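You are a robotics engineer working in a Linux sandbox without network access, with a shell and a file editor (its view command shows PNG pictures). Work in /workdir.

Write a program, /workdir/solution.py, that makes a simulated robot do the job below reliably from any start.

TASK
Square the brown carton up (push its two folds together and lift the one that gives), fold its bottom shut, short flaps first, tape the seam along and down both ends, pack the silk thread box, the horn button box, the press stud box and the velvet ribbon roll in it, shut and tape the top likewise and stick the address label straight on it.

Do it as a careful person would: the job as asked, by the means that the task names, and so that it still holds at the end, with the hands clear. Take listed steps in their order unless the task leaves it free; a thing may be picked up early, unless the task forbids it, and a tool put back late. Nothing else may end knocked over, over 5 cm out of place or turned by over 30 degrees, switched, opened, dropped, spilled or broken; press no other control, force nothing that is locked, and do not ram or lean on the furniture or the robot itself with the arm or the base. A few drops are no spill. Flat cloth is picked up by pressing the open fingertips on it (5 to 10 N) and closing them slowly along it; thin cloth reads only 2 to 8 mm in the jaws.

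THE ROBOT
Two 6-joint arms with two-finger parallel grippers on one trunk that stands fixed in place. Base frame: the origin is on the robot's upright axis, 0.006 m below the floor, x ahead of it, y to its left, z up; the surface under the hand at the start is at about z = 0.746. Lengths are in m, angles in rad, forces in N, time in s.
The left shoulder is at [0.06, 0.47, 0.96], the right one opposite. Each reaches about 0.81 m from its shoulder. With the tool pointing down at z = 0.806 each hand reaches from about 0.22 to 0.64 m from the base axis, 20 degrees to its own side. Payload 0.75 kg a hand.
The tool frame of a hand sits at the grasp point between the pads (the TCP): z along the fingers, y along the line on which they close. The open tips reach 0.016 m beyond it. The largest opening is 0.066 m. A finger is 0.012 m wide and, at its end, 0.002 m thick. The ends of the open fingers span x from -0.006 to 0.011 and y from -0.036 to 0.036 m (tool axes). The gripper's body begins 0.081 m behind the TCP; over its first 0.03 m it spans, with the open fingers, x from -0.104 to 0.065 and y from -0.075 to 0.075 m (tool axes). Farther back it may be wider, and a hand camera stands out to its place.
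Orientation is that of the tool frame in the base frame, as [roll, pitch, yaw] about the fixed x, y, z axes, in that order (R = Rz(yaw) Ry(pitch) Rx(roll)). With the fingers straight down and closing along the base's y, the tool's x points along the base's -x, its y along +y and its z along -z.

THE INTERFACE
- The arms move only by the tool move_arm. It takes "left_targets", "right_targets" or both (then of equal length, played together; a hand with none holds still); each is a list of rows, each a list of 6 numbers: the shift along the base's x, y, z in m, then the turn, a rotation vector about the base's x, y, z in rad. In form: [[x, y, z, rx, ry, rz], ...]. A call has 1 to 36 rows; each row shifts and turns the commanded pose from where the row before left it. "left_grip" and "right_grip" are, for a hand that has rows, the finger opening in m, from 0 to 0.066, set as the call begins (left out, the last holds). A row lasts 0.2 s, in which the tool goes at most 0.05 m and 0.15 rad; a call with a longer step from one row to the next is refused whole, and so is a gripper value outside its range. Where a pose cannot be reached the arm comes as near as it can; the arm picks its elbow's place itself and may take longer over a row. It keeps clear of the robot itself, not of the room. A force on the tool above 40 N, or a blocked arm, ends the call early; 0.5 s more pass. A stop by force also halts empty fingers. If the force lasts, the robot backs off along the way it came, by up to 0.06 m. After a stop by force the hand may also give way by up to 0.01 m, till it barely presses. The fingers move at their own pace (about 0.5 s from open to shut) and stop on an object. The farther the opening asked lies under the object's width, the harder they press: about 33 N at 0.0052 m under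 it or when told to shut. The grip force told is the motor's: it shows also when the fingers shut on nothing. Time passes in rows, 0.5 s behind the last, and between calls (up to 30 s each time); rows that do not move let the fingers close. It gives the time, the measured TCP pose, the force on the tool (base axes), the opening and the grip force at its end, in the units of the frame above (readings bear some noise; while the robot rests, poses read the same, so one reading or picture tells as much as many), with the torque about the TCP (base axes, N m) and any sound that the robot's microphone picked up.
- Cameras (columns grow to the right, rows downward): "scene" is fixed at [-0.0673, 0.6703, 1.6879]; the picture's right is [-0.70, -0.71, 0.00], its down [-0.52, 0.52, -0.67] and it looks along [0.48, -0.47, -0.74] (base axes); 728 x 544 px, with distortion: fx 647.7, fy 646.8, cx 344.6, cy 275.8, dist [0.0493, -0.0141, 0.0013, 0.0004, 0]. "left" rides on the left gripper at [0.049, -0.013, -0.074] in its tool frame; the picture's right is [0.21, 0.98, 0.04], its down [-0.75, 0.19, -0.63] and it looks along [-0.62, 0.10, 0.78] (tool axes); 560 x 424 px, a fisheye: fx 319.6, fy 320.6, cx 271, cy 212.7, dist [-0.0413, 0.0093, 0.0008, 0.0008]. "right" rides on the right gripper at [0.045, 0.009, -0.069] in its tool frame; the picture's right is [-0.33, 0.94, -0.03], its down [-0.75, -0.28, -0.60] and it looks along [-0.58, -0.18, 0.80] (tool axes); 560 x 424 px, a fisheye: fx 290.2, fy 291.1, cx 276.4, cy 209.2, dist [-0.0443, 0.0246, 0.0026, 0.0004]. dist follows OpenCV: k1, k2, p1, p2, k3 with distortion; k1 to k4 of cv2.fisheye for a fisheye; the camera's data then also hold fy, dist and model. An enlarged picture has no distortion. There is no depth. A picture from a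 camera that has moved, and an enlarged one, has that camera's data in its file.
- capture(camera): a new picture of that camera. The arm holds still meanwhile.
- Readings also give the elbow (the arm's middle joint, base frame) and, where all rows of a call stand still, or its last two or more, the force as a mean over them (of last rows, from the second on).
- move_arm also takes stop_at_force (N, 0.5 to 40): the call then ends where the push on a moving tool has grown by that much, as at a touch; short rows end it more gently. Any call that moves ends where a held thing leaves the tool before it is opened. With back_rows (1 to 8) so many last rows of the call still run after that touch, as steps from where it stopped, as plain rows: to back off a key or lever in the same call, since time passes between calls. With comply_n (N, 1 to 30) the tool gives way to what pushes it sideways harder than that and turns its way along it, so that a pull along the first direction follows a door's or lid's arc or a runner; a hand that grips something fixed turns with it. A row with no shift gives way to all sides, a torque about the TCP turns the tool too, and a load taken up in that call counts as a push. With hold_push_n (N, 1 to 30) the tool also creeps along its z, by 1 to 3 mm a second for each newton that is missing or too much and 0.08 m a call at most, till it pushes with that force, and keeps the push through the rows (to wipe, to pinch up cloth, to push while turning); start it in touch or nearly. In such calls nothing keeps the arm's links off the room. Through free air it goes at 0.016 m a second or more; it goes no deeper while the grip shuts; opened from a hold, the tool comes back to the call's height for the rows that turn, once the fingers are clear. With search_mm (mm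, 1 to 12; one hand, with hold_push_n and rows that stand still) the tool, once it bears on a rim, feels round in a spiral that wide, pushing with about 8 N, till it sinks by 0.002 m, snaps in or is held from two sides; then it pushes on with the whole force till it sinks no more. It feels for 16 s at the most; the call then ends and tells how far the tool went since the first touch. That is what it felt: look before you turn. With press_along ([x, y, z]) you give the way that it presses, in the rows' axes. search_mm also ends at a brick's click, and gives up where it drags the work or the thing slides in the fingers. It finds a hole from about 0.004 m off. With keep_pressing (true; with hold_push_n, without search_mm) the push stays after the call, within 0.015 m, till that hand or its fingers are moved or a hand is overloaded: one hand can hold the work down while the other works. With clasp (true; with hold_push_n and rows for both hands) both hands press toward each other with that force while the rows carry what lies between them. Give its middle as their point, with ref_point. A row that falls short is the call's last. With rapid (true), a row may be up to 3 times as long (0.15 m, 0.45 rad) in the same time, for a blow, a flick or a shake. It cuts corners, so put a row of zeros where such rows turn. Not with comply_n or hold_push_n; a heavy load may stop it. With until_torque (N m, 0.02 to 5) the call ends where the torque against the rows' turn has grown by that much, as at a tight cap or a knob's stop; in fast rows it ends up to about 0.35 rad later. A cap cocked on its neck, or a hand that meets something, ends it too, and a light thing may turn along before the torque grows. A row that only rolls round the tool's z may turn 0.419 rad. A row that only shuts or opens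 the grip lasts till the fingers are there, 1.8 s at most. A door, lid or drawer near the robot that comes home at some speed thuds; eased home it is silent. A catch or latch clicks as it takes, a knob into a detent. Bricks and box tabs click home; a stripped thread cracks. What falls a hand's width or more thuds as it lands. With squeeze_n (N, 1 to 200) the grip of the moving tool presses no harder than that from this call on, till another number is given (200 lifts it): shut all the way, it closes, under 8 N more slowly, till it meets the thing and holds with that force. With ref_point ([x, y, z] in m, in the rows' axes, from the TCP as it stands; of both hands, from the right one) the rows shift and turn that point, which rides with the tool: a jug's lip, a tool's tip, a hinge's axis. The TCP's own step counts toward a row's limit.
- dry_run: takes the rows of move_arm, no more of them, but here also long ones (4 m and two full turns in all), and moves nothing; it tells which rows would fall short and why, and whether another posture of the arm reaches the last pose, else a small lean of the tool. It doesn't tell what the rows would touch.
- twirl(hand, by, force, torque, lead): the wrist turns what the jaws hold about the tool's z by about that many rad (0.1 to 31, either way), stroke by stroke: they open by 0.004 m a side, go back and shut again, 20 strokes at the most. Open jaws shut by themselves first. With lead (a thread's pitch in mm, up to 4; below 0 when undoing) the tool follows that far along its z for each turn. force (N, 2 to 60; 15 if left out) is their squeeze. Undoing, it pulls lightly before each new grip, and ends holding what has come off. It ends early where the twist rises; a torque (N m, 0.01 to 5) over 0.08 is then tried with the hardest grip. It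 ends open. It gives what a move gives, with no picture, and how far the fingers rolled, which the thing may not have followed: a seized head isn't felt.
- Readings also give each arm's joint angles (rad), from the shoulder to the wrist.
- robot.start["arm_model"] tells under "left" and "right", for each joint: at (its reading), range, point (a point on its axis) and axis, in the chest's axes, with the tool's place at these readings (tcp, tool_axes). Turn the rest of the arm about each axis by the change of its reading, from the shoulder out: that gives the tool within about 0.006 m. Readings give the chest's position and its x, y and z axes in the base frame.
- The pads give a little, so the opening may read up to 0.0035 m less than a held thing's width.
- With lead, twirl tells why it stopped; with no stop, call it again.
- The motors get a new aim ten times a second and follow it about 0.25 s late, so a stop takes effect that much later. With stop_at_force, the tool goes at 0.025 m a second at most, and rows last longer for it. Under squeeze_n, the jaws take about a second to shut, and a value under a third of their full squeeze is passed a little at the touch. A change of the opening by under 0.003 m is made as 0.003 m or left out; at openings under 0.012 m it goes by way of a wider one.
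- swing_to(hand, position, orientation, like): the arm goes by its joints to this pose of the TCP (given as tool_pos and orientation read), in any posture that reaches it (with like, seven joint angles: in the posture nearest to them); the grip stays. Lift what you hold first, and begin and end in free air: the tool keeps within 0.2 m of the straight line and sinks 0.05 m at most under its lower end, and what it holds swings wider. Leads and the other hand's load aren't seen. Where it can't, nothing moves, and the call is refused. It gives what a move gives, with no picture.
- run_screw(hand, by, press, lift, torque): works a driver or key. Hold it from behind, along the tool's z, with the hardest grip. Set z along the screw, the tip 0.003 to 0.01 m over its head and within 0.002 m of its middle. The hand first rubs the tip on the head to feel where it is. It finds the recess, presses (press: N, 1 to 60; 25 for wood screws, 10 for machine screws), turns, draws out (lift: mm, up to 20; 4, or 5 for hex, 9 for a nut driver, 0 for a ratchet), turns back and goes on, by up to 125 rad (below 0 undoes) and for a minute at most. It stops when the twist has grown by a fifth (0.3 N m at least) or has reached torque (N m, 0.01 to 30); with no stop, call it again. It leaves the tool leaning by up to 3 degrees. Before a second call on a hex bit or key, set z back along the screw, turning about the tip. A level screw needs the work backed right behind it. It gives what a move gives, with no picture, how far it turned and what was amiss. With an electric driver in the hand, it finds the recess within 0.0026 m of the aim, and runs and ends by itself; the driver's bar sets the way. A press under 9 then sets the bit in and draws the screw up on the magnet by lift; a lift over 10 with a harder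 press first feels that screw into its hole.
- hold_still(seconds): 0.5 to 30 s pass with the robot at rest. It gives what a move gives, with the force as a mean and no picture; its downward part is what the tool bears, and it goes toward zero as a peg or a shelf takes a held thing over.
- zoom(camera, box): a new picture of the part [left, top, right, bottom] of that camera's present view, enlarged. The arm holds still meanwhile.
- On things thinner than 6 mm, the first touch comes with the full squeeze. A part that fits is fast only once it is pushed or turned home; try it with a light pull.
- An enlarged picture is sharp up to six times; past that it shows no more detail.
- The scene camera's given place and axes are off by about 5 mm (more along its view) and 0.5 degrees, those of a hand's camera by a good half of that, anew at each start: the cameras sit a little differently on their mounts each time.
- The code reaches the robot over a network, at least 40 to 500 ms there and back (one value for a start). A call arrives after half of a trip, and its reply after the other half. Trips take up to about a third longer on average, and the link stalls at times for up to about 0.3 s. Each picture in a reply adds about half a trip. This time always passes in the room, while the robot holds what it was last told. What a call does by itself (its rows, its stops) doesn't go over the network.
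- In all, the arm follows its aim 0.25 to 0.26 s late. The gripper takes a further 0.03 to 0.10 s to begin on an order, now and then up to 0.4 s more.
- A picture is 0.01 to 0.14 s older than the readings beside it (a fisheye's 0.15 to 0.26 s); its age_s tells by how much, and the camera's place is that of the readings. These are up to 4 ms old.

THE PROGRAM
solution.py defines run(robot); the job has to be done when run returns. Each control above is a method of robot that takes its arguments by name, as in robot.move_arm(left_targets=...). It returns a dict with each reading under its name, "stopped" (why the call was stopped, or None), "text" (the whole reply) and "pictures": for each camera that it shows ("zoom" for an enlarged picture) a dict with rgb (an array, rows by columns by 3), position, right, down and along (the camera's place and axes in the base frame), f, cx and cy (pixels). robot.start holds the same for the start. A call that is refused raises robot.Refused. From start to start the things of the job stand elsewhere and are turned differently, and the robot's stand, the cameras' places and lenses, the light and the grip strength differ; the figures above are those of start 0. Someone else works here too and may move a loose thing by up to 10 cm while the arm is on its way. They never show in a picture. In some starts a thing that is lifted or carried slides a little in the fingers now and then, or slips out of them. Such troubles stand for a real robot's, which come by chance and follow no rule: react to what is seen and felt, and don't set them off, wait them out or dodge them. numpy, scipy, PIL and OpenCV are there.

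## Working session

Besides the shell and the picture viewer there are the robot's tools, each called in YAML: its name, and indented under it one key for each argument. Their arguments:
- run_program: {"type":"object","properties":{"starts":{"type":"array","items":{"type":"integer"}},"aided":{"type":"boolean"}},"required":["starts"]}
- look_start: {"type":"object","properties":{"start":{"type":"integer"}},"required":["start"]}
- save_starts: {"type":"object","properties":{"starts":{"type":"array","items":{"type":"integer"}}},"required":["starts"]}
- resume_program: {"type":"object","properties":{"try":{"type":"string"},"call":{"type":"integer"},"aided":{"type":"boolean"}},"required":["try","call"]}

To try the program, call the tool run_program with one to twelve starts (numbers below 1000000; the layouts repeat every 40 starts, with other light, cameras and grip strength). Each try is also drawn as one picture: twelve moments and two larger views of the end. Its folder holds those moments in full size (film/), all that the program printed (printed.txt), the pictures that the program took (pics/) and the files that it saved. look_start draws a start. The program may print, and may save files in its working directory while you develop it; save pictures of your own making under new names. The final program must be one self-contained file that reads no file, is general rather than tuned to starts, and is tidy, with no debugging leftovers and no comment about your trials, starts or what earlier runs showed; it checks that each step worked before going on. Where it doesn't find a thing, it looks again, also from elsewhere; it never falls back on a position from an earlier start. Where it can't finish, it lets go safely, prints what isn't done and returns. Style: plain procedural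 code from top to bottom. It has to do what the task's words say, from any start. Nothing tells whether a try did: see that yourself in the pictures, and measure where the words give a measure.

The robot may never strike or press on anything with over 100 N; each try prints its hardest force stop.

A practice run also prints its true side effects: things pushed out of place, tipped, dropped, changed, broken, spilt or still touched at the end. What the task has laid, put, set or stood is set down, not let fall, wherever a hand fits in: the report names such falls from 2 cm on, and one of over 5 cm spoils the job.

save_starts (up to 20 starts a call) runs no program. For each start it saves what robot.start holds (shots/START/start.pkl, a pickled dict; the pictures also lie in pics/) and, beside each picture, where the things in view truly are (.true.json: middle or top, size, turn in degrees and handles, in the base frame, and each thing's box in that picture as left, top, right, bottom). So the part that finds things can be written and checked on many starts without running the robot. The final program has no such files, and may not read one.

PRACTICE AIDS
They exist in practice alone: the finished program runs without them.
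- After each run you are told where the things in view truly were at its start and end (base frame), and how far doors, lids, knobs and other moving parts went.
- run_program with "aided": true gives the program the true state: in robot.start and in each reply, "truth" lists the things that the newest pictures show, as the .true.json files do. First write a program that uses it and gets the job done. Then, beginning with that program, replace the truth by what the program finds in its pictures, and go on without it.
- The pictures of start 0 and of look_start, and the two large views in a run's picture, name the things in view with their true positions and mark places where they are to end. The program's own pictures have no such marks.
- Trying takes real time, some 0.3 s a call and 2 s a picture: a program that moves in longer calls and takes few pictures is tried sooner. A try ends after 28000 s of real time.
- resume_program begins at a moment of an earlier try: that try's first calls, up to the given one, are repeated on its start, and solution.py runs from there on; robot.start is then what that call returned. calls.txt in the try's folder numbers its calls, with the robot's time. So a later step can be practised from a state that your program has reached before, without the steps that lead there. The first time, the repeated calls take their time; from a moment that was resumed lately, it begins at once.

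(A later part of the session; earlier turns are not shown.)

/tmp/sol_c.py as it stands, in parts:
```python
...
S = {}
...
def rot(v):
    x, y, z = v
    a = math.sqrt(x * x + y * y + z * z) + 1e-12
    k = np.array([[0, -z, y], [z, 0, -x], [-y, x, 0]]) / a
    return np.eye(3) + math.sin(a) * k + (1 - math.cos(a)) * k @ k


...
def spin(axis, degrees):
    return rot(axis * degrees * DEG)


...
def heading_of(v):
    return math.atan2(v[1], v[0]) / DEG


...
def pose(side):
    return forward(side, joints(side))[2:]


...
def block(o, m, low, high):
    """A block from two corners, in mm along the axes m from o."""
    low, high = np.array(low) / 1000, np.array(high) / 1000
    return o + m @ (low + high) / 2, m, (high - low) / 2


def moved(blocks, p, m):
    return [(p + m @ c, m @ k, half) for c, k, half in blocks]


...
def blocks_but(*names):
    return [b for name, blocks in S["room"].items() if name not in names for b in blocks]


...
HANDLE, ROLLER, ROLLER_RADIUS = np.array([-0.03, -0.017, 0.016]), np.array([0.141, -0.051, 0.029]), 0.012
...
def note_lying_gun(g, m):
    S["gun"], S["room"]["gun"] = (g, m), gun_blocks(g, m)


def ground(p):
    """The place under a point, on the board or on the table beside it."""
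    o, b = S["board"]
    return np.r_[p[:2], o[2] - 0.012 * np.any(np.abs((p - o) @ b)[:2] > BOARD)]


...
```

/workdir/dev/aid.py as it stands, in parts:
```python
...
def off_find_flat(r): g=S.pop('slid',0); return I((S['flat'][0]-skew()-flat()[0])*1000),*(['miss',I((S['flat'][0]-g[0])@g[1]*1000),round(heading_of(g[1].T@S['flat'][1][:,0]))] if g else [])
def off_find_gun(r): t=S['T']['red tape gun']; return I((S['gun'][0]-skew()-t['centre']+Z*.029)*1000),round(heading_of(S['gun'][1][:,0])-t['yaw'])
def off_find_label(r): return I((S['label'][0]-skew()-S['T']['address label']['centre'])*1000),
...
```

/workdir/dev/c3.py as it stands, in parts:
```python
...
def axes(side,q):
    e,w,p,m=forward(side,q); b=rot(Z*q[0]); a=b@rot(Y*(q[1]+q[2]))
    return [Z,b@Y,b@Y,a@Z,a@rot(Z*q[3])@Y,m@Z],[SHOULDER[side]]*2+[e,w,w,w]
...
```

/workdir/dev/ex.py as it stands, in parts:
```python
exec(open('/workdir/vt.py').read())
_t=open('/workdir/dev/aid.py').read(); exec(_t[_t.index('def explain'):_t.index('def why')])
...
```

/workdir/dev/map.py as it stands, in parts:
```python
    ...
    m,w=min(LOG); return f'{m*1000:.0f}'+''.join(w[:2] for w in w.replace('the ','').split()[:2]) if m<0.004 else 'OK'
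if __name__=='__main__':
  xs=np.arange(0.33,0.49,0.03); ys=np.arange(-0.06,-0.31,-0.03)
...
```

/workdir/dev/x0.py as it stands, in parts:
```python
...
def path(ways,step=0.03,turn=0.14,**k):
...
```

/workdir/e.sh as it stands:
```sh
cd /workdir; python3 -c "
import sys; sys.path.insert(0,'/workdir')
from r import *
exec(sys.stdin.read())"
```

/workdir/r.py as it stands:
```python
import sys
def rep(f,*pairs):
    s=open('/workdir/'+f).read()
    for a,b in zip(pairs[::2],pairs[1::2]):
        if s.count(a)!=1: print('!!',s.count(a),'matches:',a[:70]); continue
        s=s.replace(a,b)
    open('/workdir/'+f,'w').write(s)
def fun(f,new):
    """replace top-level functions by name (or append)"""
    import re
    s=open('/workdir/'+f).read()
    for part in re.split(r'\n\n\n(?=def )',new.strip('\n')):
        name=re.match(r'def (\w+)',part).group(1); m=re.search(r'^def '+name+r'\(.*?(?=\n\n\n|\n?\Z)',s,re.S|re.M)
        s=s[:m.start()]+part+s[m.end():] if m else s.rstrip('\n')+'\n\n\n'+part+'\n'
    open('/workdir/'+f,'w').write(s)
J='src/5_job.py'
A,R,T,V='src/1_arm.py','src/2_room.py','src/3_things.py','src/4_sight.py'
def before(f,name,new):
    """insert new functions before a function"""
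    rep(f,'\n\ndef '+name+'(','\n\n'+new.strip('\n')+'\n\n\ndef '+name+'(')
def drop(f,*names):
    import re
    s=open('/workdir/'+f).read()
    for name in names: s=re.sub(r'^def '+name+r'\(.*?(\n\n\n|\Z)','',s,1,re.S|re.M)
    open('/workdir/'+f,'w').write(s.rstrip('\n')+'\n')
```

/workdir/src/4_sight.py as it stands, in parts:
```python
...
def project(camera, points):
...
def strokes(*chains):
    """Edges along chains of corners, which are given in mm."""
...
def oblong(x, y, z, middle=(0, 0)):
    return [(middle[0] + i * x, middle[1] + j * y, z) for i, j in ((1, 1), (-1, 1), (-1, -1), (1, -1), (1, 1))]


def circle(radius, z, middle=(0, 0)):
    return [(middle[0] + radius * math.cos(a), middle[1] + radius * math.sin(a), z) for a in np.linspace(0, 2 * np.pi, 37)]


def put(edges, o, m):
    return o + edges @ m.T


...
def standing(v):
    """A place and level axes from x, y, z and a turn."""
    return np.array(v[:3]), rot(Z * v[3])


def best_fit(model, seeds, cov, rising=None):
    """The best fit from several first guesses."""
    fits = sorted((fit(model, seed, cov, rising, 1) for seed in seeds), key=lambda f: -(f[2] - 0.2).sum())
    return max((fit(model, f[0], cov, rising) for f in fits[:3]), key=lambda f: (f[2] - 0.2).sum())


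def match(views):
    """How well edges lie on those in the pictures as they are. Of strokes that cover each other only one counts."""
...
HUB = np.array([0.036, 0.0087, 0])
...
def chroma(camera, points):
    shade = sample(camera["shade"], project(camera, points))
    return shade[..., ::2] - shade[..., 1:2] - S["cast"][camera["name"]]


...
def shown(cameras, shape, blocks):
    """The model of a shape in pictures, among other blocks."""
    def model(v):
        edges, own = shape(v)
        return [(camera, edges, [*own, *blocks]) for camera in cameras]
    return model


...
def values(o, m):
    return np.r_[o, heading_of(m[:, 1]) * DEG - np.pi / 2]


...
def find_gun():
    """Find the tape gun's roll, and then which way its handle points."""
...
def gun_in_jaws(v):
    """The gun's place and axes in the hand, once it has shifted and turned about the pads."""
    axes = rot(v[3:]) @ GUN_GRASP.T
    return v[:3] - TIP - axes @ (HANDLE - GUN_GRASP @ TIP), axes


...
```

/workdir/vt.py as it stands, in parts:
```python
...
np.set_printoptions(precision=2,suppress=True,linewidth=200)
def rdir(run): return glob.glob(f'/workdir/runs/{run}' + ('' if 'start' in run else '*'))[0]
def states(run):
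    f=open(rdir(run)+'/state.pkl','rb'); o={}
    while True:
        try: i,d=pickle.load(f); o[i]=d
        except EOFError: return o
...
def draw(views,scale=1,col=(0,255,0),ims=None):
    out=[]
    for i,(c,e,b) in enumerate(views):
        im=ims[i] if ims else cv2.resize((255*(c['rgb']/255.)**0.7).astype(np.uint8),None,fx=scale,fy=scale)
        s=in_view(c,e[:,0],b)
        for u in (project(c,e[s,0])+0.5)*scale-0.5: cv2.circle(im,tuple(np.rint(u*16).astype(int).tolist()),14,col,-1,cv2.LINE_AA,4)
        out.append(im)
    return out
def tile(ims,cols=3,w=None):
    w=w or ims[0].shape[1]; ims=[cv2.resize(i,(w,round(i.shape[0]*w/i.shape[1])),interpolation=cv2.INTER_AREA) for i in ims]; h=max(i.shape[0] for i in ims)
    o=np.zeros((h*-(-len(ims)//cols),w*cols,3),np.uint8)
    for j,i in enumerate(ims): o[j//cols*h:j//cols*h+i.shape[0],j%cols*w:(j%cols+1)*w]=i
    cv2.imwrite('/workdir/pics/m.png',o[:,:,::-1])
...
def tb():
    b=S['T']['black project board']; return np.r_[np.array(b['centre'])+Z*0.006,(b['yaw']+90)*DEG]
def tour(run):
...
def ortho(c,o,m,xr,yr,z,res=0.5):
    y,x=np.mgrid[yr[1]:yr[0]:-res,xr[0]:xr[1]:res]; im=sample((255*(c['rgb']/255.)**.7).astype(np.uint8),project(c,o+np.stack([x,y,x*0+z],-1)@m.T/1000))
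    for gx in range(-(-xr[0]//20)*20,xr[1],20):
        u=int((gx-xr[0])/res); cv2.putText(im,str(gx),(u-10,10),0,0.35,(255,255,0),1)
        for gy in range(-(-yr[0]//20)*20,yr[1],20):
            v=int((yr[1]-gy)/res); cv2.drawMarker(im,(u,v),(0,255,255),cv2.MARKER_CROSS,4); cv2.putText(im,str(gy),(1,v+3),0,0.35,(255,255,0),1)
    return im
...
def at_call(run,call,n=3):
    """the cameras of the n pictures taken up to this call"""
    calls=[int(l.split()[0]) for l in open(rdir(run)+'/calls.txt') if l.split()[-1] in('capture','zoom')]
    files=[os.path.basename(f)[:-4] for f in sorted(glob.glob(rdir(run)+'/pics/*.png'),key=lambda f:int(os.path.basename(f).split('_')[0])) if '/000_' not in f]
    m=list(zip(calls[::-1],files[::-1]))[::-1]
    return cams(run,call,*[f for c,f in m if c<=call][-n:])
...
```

```bash
cd /workdir; cp -r src bak/src_103; cat > dev/gunfind.py <<'EOF'
exec(open('/workdir/vt.py').read())
MID = HUB + Z*0.029
GUN_RESTS = ((np.eye(3), 0.029), (spin(Y, -21.3) @ spin(X, -90), 0.054), (spin(Y, -6.7) @ spin(X, 90), 0.059), (spin(X,180),0.029))
bar=[oblong(65, 11, z, (-87, -17.7)) for z in (15,42.8)]
FULL = strokes(*(circle(r, z, HUB * 1000) for r,z in ((54.2,54.3),(37.8,54.3),(54.2,4))), *bar)
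CORES=[(MID, spin(Z, turn), np.array([0.039, 0.039, 0.024])) for turn in (0, 30, 60)]+[block(np.zeros(3),np.eye(3),(-152,-28,16),(-22,-7,42))]
def resting_gun(v, axes, high):
    o,m=standing(v)
    return o+Z*high-m@axes@MID, m@axes
def red_handles(cameras, around, rest):
    spots = around + np.mgrid[-0.3:0.3:0.015, -0.3:0.3:0.015, :1].reshape(3, -1).T
    turns = np.arange(0, 6.2, 0.2)
    line = np.array([(x, -0.0177, 0.029) for x in (-0.18, *np.linspace(-0.145, -0.03, 6))] + [MID])
    points = spots[:, None] + np.vstack([put(line, *resting_gun([0, 0, 0, turn], *rest)) for turn in turns])
    red = sum(chroma(camera, points) @ [1, 0.7] > 0.4 for camera in cameras).reshape(-1, len(line))
    return [np.r_[ground(spots[i // len(turns)]), turns[i % len(turns)]] for i in np.argsort(-red @ [-2,1,1,1,1,1,1,1])[:30]]
def test(run,n):
    cs=at_call(run,n); t=S['T']['red tape gun']; sk=S['board'][0]-np.array(S['T']['black project board']['centre'])-Z*.006
    o=f"{run} {n} t{t['tilt']}: "; t0=time.time(); best=None
    for rest in GUN_RESTS:
        model=shown(cs,lambda v:(put(FULL,*resting_gun(v,*rest)),moved(CORES,*resting_gun(v,*rest))),blocks_but('leaflet','board','gun'))
        v,_,f=best_fit(model,red_handles(cs,ground(S['gun'][0]),rest),np.diag([0.015, 0.015, 0.004, 0.1]) ** 2)
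        g,k=resting_gun(v,*rest)
        o+=f"| {f.mean():.2f}/{len(f)} {(f-.2).sum():.0f} {match(model(v)):.0f} e{np.linalg.norm(g+k@Z*.029-sk-t['centre'])*1000:.0f} {(heading_of(k[:,0])-t['yaw']+180)%360-180:.0f} "
    print(o,f'{time.time()-t0:.0f}s')
if __name__=='__main__':
  for run,ns in (('101_start11',(344,369,374,379,384,389)),('102_start11',(101,283,476,)),('102_start0',(101,)),('102_start14',(101,))):
    for n in ns: test(run,n)
EOF
python3 dev/gunfind.py; grep -h " gun q" runs/096_start12/printed.txt runs/097_start3/printed.txt runs/099_start1/printed.txt | cut -c1-80; ls runs/09[679]_start{12,3,1}/v*gun.jpg
```

```text
101_start11 344 t90: | 0.23/318 9 19 e368 154 | 0.60/330 133 137 e370 156 | 0.53/231 77 93 e373 156 | 0.26/275 17 19 e381 157  2s
101_start11 369 t90: | 0.27/229 16 22 e432 -11 | 0.69/250 123 138 e370 156 | 0.57/179 67 85 e373 156 | 0.30/173 18 29 e400 148  2s
101_start11 374 t90: | 0.27/156 11 15 e35 -17 | 0.66/127 58 62 e2 -0 | 0.53/93 31 36 e8 0 | 0.26/117 7 6 e110 -166  1s
101_start11 379 t90: | 0.25/261 14 30 e35 -18 | 0.63/271 117 136 e1 -0 | 0.57/182 68 82 e8 -0 | 0.27/198 15 27 e31 -5  2s
101_start11 384 t90: | 0.26/299 19 36 e40 -21 | 0.65/301 136 149 e2 -0 | 0.54/218 74 99 e8 0 | 0.28/233 18 31 e84 -26  2s
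101_start11 389 t90: | 0.27/253 18 26 e32 -18 | 0.63/257 111 107 e5 -0 | 0.49/170 49 65 e8 1 | 0.27/206 14 22 e35 -4  2s
102_start11 101 t0: | 0.74/297 162 188 e2 0 | 0.32/279 33 52 e24 23 | 0.28/282 24 33 e161 177 | 0.44/230 54 71 e36 1  2s
102_start11 283 t0: | 0.78/303 176 197 e1 1 | 0.31/251 28 46 e28 -1 | 0.35/239 35 30 e37 1 | 0.53/206 67 75 e36 0  2s
102_start11 476 t90: | 0.25/355 19 12 e41 -7 | 0.33/239 31 28 e7 6 | 0.27/196 13 17 e65 26 | 0.24/239 9 24 e26 28  2s
102_start0 101 t0: | 0.80/149 90 93 e2 -0 | 0.30/157 15 27 e22 10 | 0.34/131 18 18 e214 176 | 0.48/111 31 40 e4 19  1s
102_start14 101 t0: | 0.75/140 77 80 e1 -0 | 0.31/148 16 32 e19 10 | 0.36/117 19 29 e28 1 | 0.44/102 25 35 e2 22  1s
   gun q0.76/187 [-2,0,-1] 0 
   gun q0.66/134 [-3,-1,-1] 0 
   gun q0.72/150 [-3,-1,-1] -1 
   gun q0.74/188 [-2,-1,-1] 0 
   gun q0.77/328 [-2,-1,-1] 0 
   gun q0.56/221 [-67,-36,0] 157 
   gun q0.62/239 [-67,-37,-1] 157 
   gun q0.60/228 [-46,-56,-1] 136 
   gun q0.65/222 [-43,-61,-1] 145 
   gun q0.59/219 [-23,-68,-1] 136 
   gun q0.68/218 [-18,-71,-1] 145 
   gun q0.80/109 [0,-2,0] 0 
   gun q0.81/211 [0,-2,0] 0 
   gun q0.85/182 [-1,-2,0] -1 
   gun q0.78/116 [1,1,0] 0 
   gun q0.87/68 [2,1,0] 0 
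   gun q0.83/68 [2,2,0] 1 
   gun q0.72/96 [1,1,0] 1 
   gun q0.79/92 [1,1,0] 1 
   gun q0.81/108 [1,1,0] 0 
   gun q0.81/90 [1,1,0] 1 | W90 c[337,-218,872] y-54 t90 BB=90 FB=90 LB=90 RB=90
   gun q0.81/108 [1,1,0] 1 
   gun q0.80/86 [1,1,0] 0 
   gun q0.81/108 [1,1,0] 0 
   gun q0.84/96 [2,1,0] 0 
   gun q0.83/108 [1,1,0] 0 
runs/096_start12/v099_gun.jpg
runs/096_start12/v253_gun.jpg
runs/096_start12/v263_gun.jpg
runs/096_start12/v268_gun.jpg
runs/096_start12/v603_gun.jpg
runs/096_start12/v659_gun.jpg
runs/096_start12/v664_gun.jpg
runs/096_start12/v711_gun.jpg
runs/096_start12/v716_gun.jpg
runs/096_start12/v762_gun.jpg
runs/096_start12/v767_gun.jpg
runs/096_start3/v100_gun.jpg
runs/097_start12/v099_gun.jpg
runs/097_start12/v285_gun.jpg
runs/097_start12/v295_gun.jpg
runs/097_start12/v300_gun.jpg
runs/097_start12/v357_gun.jpg
runs/097_start12/v362_gun.jpg
runs/097_start12/v686_gun.jpg
runs/097_start12/v752_gun.jpg
runs/097_start12/v757_gun.jpg
runs/097_start12/v768_gun.jpg
runs/097_start3/v100_gun.jpg
runs/097_start3/v258_gun.jpg
runs/097_start3/v325_gun.jpg
runs/099_start1/v092_gun.jpg
runs/099_start1/v255_gun.jpg
runs/099_start1/v264_gun.jpg
runs/099_start1/v268_gun.jpg
runs/099_start1/v354_gun.jpg
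runs/099_start1/v358_gun.jpg
runs/099_start1/v445_gun.jpg
runs/099_start1/v449_gun.jpg
runs/099_start1/v534_gun.jpg
runs/099_start1/v538_gun.jpg
runs/099_start1/v563_gun.jpg
runs/099_start1/v567_gun.jpg
```

```bash
cd /workdir; cat > /tmp/a.py <<'EOF'
__name__='x'; exec(open('/workdir/dev/gunfind.py').read())
cs=at_call('102_start11',476); rest=GUN_RESTS[1]
model=shown(cs,lambda v:(put(FULL,*resting_gun(v,*rest)),moved(CORES,*resting_gun(v,*rest))),blocks_but('leaflet','board','gun'))
v,_,f=best_fit(model,red_handles(cs,ground(S['gun'][0]),rest),np.diag([0.015, 0.015, 0.004, 0.1]) ** 2)
ims=draw(model(v),4); out=[]
for c,im in zip(cs[:2],ims):
    u=(project(c,v[:3]+Z*.04)*4).astype(int); out.append(im[max(0,u[1]-250):u[1]+250,max(0,u[0]-350):u[0]+350])
tile(out,2,600); print(S['T']['red tape gun'],(v[:3]-S['board'][0])@S['board'][1])
for run,ns in (('096_start12',(659,664,711)),('097_start3',(325,))):
    for n in ns: test(run,n)
EOF
python3 /tmp/a.py
```

```text
{'name': 'red tape gun', 'centre': [0.488, -0.649, 0.801], 'size': [0.307, 0.125, 0.058], 'yaw': 158.0, 'tilt': 90, 'foot_top_z': [0.688, 0.915], 'handles': [[0.575, -0.684, 0.784]]} [-0.01 -0.33  0.  ]
096_start12 659 t0: | 0.78/219 127 134 e4 -1 | 0.36/213 34 11 e88 -51 | 0.33/176 24 36 e24 -11 | 0.50/158 47 58 e7 36  2s
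096_start12 664 t0: | 0.78/291 170 185 e4 -1 | 0.27/231 15 8 e14 5 | 0.27/237 16 39 e29 -11 | 0.41/227 48 56 e4 30  2s
096_start12 711 t0: | 0.79/284 167 179 e3 -0 | 0.28/188 16 18 e16 5 | 0.24/224 10 21 e32 -0 | 0.42/233 52 55 e36 -1  2s
097_start3 325 t0: | 0.81/207 125 132 e2 -0 | 0.20/158 0 -2 e72 31 | 0.30/138 14 -4 e77 43 | 0.51/143 44 54 e3 24  2s
```

View /workdir/pics/m.png

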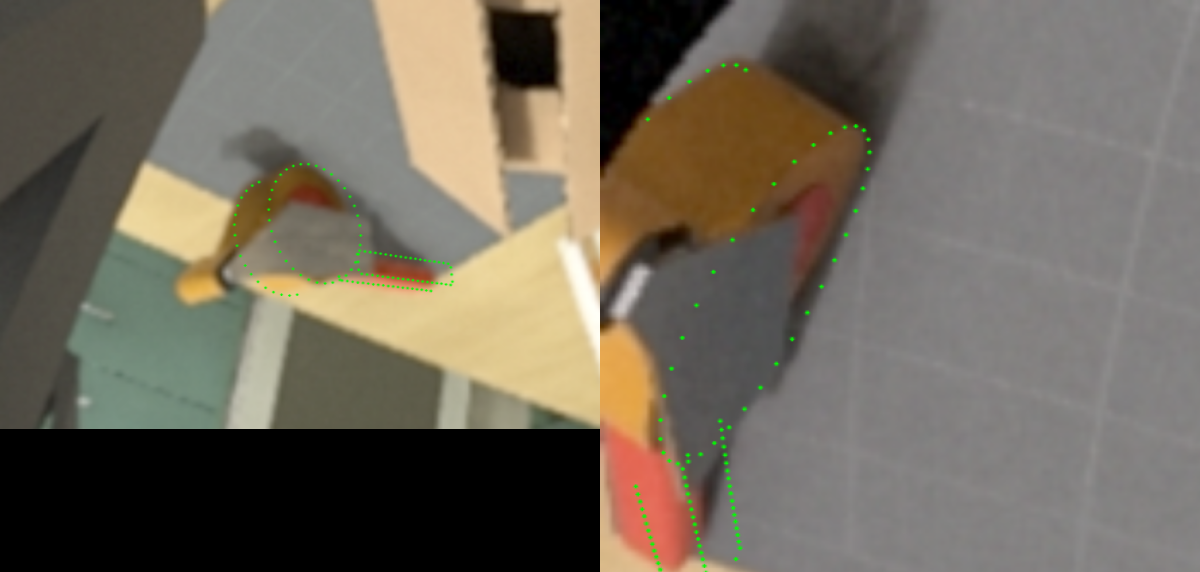

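```bash
cd /workdir; cat > /tmp/a.py <<'EOF'
__name__='x'; exec(open('/workdir/dev/gunfind.py').read())
cs=at_call('102_start11',476); t=S['T']['red tape gun']; k=spin(Z,t['yaw'])@GUN_RESTS[1][0]; sk=S['board'][0]-np.array(S['T']['black project board']['centre'])-Z*.006
g=np.array(t['centre'])+sk-k@(Z*.029)
a=ortho(cs[0],g,k,(-170,170),(-90,90),0,0.45)
cs=at_call('102_start11',283); 
b=ortho(cs[1],*S['gun'],(-170,170),(-90,90),3,0.45)
tile([a,b],2)
EOF
python3 /tmp/a.py
```

```text
(no output)
```

View /workdir/pics/m.png

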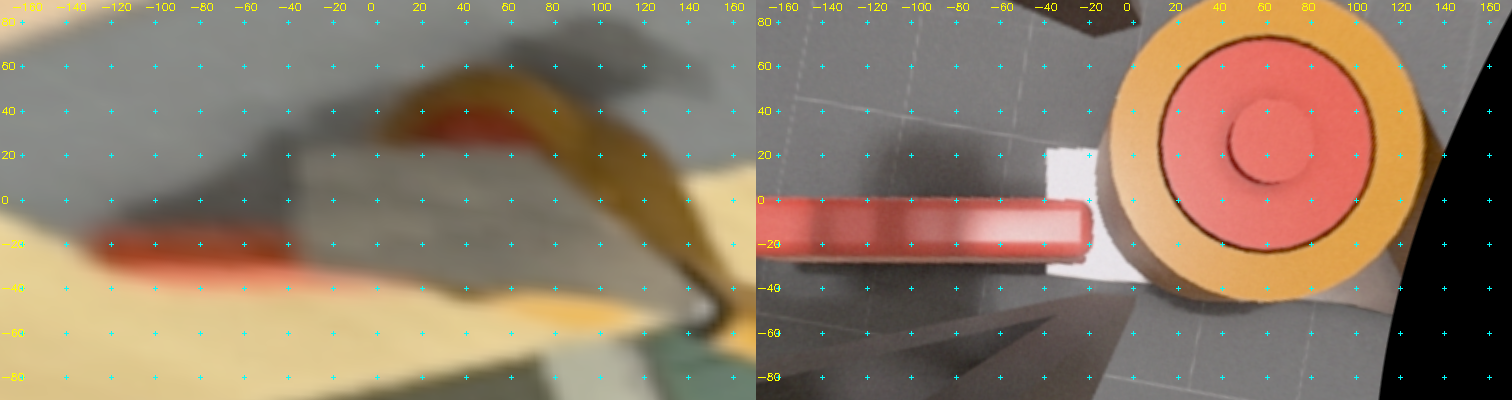

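```bash
cd /workdir; sed -i 's/^FULL = .*/FULL = strokes(circle(54.2,54.3,HUB*1000),circle(37.8,54.3,HUB*1000),circle(54.2,4,HUB*1000)[2:17], *bar, [(x,y,1.5) for x,y in ((138,-47),(70,23),(-39,23),(-39,-33),(135,-54))])/' dev/gunfind.py; python3 dev/gunfind.py; cat /tmp/cov.txt | cut -c1-200; cat c.sh; grep -n "GUN_EDGES\|S\[\"gun\"\]\|find_gun" src/*.py
```

```text
101_start11 344 t90: | 0.24/374 14 24 e451 -11 | 0.58/371 142 152 e369 156 | 0.36/315 52 74 e373 156 | 0.26/364 21 25 e405 156  2s
101_start11 369 t90: | 0.24/266 11 25 e452 -10 | 0.67/276 129 151 e369 156 | 0.37/249 42 66 e374 156 | 0.24/281 10 21 e367 156  2s
101_start11 374 t90: | 0.24/184 8 15 e38 -12 | 0.61/166 68 80 e1 -0 | 0.29/117 11 17 e8 -1 | 0.27/114 8 7 e114 -166  1s
101_start11 379 t90: | 0.25/304 14 39 e42 -25 | 0.60/322 128 150 e1 -0 | 0.36/254 42 63 e7 -1 | 0.24/287 10 27 e30 -5  2s
101_start11 384 t90: | 0.25/312 17 34 e31 -13 | 0.60/351 141 162 e1 -0 | 0.35/290 44 82 e7 -0 | 0.25/320 16 34 e16 -3  2s
101_start11 389 t90: | 0.25/331 17 20 e90 -168 | 0.60/306 124 129 e4 -0 | 0.36/230 37 56 e8 -0 | 0.23/295 7 24 e50 -16  1s
102_start11 101 t0: | 0.71/323 166 196 e2 1 | 0.28/323 27 43 e24 23 | 0.27/313 20 29 e161 177 | 0.36/312 50 61 e36 0  2s
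102_start11 283 t0: | 0.74/330 180 206 e1 1 | 0.31/285 31 36 e26 -1 | 0.31/286 32 35 e42 1 | 0.44/267 63 69 e36 0  2s
102_start11 476 t90: | 0.25/341 18 22 e25 9 | 0.48/328 93 79 e4 3 | 0.23/209 7 12 e64 25 | 0.21/279 3 17 e47 28  2s
102_start0 101 t0: | 0.80/158 95 96 e2 -0 | 0.29/180 15 22 e20 10 | 0.28/176 14 21 e178 176 | 0.31/156 18 18 e45 -0  1s
102_start14 101 t0: | 0.74/149 81 82 e1 -0 | 0.32/153 18 29 e68 158 | 0.29/158 14 24 e29 1 | 0.32/153 18 17 e37 -1  1s
100: [513,-163,737] 10; 
101: [482,-75,747] 13; 
102: [450,-183,742] -10; [seal1] DRAG gun [15,0,0] 0; 
103: [411,-297,752] -6; 
104: [525,-172,738] 10; 
105: [536,-240,746] 4; [open] open the long flaps; 
106: [475,-165,745] 14; 
107: [479,-169,750] 4; 
108: [523,-183,743] 11; [silk] move the right hand: -4; 
109: [505,-141,742] 1; 
110: [499,-83,746] 13; [seal1] swing the tape gun; [seal1] swing the tape gun; [seal1] swing the tape gun; [seal1] swing the tape gun; [seal1] the tape gun can't be taken; 
111: [394,-250,749] -10; [seal1] DRAG gun [0,0,0] 16; 
112: [471,-201,736] -12; 
113: [362,-349,748] -13; [square] there is no place to square the carton up; 
114: [453,-170,749] 7; 
115: [496,-151,752] 6; 
116: [486,-156,754] -10; [horn] move the right hand: -3; [press] move the right hand: -3; 
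117: [463,-116,743] 11; 
118: [556,-134,740] 13; [square] there is no place to square the carton up; 
119: [519,-59,739] 14; [square] there is no place to square the carton up; 
120: [461,-175,748] 11; 
121: [455,-116,747] 4; 
122: [467,-159,740] 10; 
123: [443,-216,740] 5; 
124: [511,-64,750] 9; 
125: [501,-146,739] 11; 
126: [424,-400,755] -15; [silk] set the horn button box down; 
127: [375,-314,753] -13; 
128: [480,-179,744] 5; 
129: [432,-134,753] -3; 
130: [417,-244,744] -1; 
131: [491,-163,739] 4; 
132: [467,-208,753] -11; 
133: [514,-122,747] 14; 
134: [506,-100,751] 14; 
135: [447,-113,755] 1; 
136: [362,-344,743] -11; [square] there is no place to square the carton up; 
137: [478,-143,748] 11; 
138: [503,-172,754] 2; 
139: [463,-286,737] -2; 
140: [492,-129,740] 5; 
141: [550,-229,739] 7; [square] there is no place to square the carton up; 
142: [380,-233,754] -14; [seal1] DRAG gun [12,-46,0] 16; [tidy] DRAG gun [-12,46,0] -16; [tidy] drag the tape gun; 
143: [506,-214,748] -3; 
144: [454,-180,738] 9; 
145: [449,-112,740] 3; 
146: [484,-154,742] 9; 
147: [532,-76,746] 15; [square] there is no place to square the carton up; 
148: [482,-129,749] 4; 
149: [379,-331,750] -13; [square] there is no place to square the carton up; 
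150: [469,-223,742] -15; [seal1] DRAG gun [15,-1,0] 8; 
151: [451,-158,749] 0; 
152: [395,-345,746] -8; [square] there is no place to square the carton up; 
153: [522,-166,752] 13; 
154: [494,-236,740] 3; 
155: [477,-265,748] -6; 
156: [357,-345,737] -11; [square] there is no place to square the carton up; 
157: [474,-268,740] -7; 
158: [532,-86,747] 14; [square] there is no place to square the carton up; 
159: [507,-158,742] 9; 
# coverage: sh c.sh starts...   (only failures and very tight places)
cd /workdir; cp solution.py /tmp/sol_c.py; echo $* | tr ' ' '\n' | xargs -P 2 -I{} sh -c 'echo "{}: $(SOL=/tmp/sol_c.py V=1 OMP_NUM_THREADS=1 nice python3 dev/dry.py {} | grep -E "TIGHT.*: -([3-9]|[0-9][0-9])|Trouble|Error|STAGE|LAYOUT|DRAG" | awk "/STAGE/{st=\$2;next}{printf \"[%s] %s; \",st,\$0}" | sed -E "s/ +/ /g; s/\[square\] ASIDE |TIGHT |Trouble: |there is no room to |\[\] LAYOUT //g; s/ \([0-9]+s\)//g")"' | sort -n
src/3_things.py:68:    S["gun"], S["room"]["gun"] = (g, m), gun_blocks(g, m)
src/4_sight.py:227:GUN_EDGES = strokes(circle(54.2, 54.3, HUB * 1000), circle(37.8, 54.3, HUB * 1000), oblong(65, 11, 42.8, (-87, -17.7)))
src/4_sight.py:395:def find_gun():
src/4_sight.py:398:        return put(GUN_EDGES - HUB, *standing(v)), []
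src/4_sight.py:400:    g, k = S["gun"]
src/4_sight.py:416:        return put(put(GUN_EDGES, *gun_in_jaws(v)), *pose("right")), moved(moved(roll, *gun_in_jaws(v)), *pose("right"))
src/5_job.py:594:    g, k = S["gun"]
src/5_job.py:600:    before = S["gun"]
src/5_job.py:601:    find_gun()
src/5_job.py:613:        g, k = S["gun"]
src/5_job.py:623:            min(map(gun_room, both[1][2:])) - min(0, gun_room(S["gun"]) - 0.004)), 0.008)[0]
src/5_job.py:638:    find_gun()
src/5_job.py:658:        if best_gun_way(S["gun"])[0] < 0.002 or not gun_near(S["home"], 0.15, 35):
src/5_job.py:660:        travel("right", best_gun_way(S["gun"])[1], 0.05)
src/5_job.py:661:        if gun_stayed() and best_gun_way(S["gun"])[0] > -0.001:
src/5_job.py:665:    way = best_gun_way(S["gun"])[1]
src/5_job.py:671:    raising = raising_way(S["gun"], way[-1])
src/5_job.py:993:    S["gun"], S["label"] = (o + b @ [0, -0.32, 0], b @ spin(Z, 10)), (o + b @ [0.08, 0.3, 0.075], b)
src/5_job.py:995:    watch("right", S["gun"][0], 0.33, tilts=(0, 10, 20))
src/5_job.py:996:    find_gun()
src/5_job.py:999:    S["home"], S["place"] = S["gun"], work_place()
src/5_job.py:1094:    watch("right", S["gun"][0], 0.33)
src/5_job.py:1095:    find_gun()
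```

```bash
cd /workdir; sh e.sh <<'EOF'
rep(V,'''HUB = np.array([0.036, 0.0087, 0])
GUN_EDGES = strokes(circle(54.2, 54.3, HUB * 1000), circle(37.8, 54.3, HUB * 1000), oblong(65, 11, 42.8, (-87, -17.7)))
''','''HUB = np.array([0.036, 0.0087, 0.027])
GUN_FACE = strokes(circle(54.2, 54.3, HUB * 1000), circle(37.8, 54.3, HUB * 1000), oblong(65, 11, 42.8, (-87, -17.7)))
GUN_EDGES = np.vstack([GUN_FACE, strokes(circle(54.2, 4, HUB * 1000)[2:17], circle(12, 55, ROLLER * 1000)[::4], oblong(65, 11, 15, (-87, -17.7)),
                                         [(138, -47, 1), (70, 23, 1), (-39, 23, 1), (-39, -33, 1), (135, -54, 1)])])
GUN_CORES = [block(np.zeros(3), np.eye(3), (-151, -28, 16), (-23, -7, 41)),
             *((HUB, spin(Z, turn), np.array([0.039, 0.039, 0.025])) for turn in (0, 30, 60))]
GUN_RESTS = (np.eye(3), spin(Y, -21.3) @ spin(X, -90), spin(Y, -6.7) @ spin(X, 90), spin(X, -179))
''',
'''        roll = [(HUB + Z * 0.027, spin(Z, turn), np.array([0.039, 0.039, 0.025])) for turn in (0, 30, 60)]
        return put(put(GUN_EDGES, *gun_in_jaws(v)), *pose("right")), moved(moved(roll, *gun_in_jaws(v)), *pose("right"))''',
'''        return put(put(GUN_FACE, *gun_in_jaws(v)), *pose("right")), moved(moved(GUN_CORES[1:], *gun_in_jaws(v)), *pose("right"))''')
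before(V,'find_gun','''def resting_gun(spot, axes):
    """The place of the gun with these axes, when it touches the ground and its hub is over a spot."""
    return np.r_[(spot - axes @ HUB)[:2], spot[2] + 0.001 - (GUN_EDGES @ axes[2]).min()], axes


def red_handles(cameras, around, axes):
    """The likeliest places and turns of the gun round a point, by the red of its handle and hub."""
    spots, turns = around + np.mgrid[-0.3:0.3:0.015, -0.3:0.3:0.015, :1].reshape(3, -1).T, np.arange(0, 6.2, 0.2)
    marks = np.array([HUB, *((x, -0.018, 0.029) for x in (*np.linspace(-0.03, -0.145, 6), -0.18))])
    points = spots[:, None] + np.vstack([put(marks, *resting_gun(np.zeros(3), rot(Z * turn) @ axes)) for turn in turns])
    votes = sum(chroma(camera, points) @ [1, 0.7] > 0.4 for camera in cameras).reshape(-1, 8) @ ([1] * 7 + [-2])
    return [np.r_[ground(spots[i // len(turns)]), turns[i % len(turns)]] for i in np.argsort(-votes)[:30]]
''')
fun(V,'''def find_gun():
    """Find the tape gun: flat where it was, or else in any way that it can come to rest."""
    def fitted(axes, seeds):
        def shape(v):
            place = resting_gun(v[:3], rot(Z * v[3]) @ axes)
            return put(GUN_EDGES, *place), moved(GUN_CORES, *place)

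        v, _, found = best_fit(shown(cameras, shape, blocks_but("leaflet", "board", "gun")), seeds, np.diag([0.015, 0.015, 0.002, 0.1]) ** 2)
        return found, resting_gun(ground(v[:3]), rot(Z * v[3]) @ axes)

    g, k = S["gun"]
    hub = ground(g + k @ HUB)
    for cameras in looks("tape gun", g + Z * 0.05, "right"):
        found, place = fitted(np.eye(3), [values(hub, k)])
        if found.mean() < 0.62:
            found, place = max((fitted(axes, red_handles(cameras, hub, axes)) for axes in GUN_RESTS), key=lambda f: (f[0] - 0.2).sum())
        if found.mean() > 0.47 and len(found) > 60:
            return note_lying_gun(*place)
''')
EOF
cat > dev/gunset.py <<'EOF'
exec(open('/workdir/vt.py').read())
_bf=best_fit
def best_fit(*a):
    r=_bf(*a); Q.append(r[2].mean()); return r
for run in sorted(sum((glob.glob('/workdir/runs/'+a.replace('_','_start')) for a in sys.argv[1:]),[])):
    run=os.path.basename(run); o=run; st=states(run); states=(lambda st,old:(lambda r,run=run:st if r==run else old(r)))(st,states)
    for f in sorted(glob.glob(rdir(run)+'/v*_gun.jpg')):
        n=int(os.path.basename(f)[1:].split('_')[0]); Q=[]
        cs=at_call(run,n); cs=cs if cs[-1]['name']=='scene' else cs[1:]
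        S['gun']=st[n-1]['gun']; S['room']=st[n-1]['room']
        looks=lambda *a:[cs]
        old=S['gun']; find_gun(); t=S['T']['red tape gun']; g,k=S['gun']; sk=S['board'][0]-np.array(S['T']['black project board']['centre'])-Z*.006
        o+=f" {max(Q):.2f}{'*'*(len(Q)>1)}:"+('none' if old is S['gun'] else f"{np.linalg.norm(g+k@Z*.029-sk-t['centre'])*1000:.0f},{(heading_of(k[:,0])-t['yaw']+180)%360-180:.0f}")
    print(o)
EOF
python3 dev/gunset.py '102_*' & python3 dev/gunset.py '101_*' 096_12; wait
```

```text
102_start0 0.70:2,-0 0.65:2,-0 0.65:2,0 0.67:2,0 0.65:2,0
102_start11 0.71:2,0 0.73:1,1 0.73:1,0 0.73:0,0
102_start14 0.76:1,-0 0.72:1,-0 0.69:1,-0 0.70:1,-0 0.72:1,0
102_start16 0.73:1,-0 0.71:0,-0 0.61*:1,0 0.63:1,0 0.64:1,0
102_start17 0.69:2,1
102_start18 0.74:2,0 0.72:2,0 0.66:2,0 0.69:3,1 0.73:1,0
102_start19 0.70:1,-0 0.76:2,-0 0.67:1,-0
102_start8 0.74:1,0 0.72:2,0 0.74:1,1 0.65:2,1 0.74:2,0 0.72:0,0
096_start12 0.73:1,-0 0.69:3,0 0.69:3,-1 0.68:2,-0 0.69:3,-0 0.73*:3,-1 0.72*:4,-0 0.74*:3,-0 0.73*:3,-0 0.71*:3,-0 0.74*:3,-0
101_start0 0.69:1,-0 0.65:1,-0 0.64:0,0 0.63:1,0 0.65:1,-0
101_start10 0.70:4,-0 0.75:4,0 0.64:2,0 0.75:4,0 0.69:3,-0
101_start11 0.71:3,0 0.74:2,0 0.59*:2,-0 0.59*:1,-0 0.59*:2,-0 0.58*:2,-0 0.58*:2,-0 0.59*:2,-0 0.59*:2,-0 0.59*:2,-0 0.61*:2,-0 0.58*:2,-0 0.59*:2,-0 0.58*:2,-0
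101_start14 0.76:1,-0 0.72:1,-0 0.74:1,-0 0.71:1,0 0.72:1,0
101_start15 0.78:1,1 0.72:2,1 0.68:2,1 0.70:4,1 0.64:2,1 0.70:3,1
101_start5 0.73:1,-0 0.78:0,0 0.68:2,0 0.77:1,0 0.74:1,1
101_start8 0.74:1,0 0.73:2,0 0.72:2,0 0.75:1,0 0.64:1,-0
101_start9 0.74:1,0 0.70:0,1 0.66:1,0 0.65:2,-0 0.75:0,-0 0.70:2,0
```

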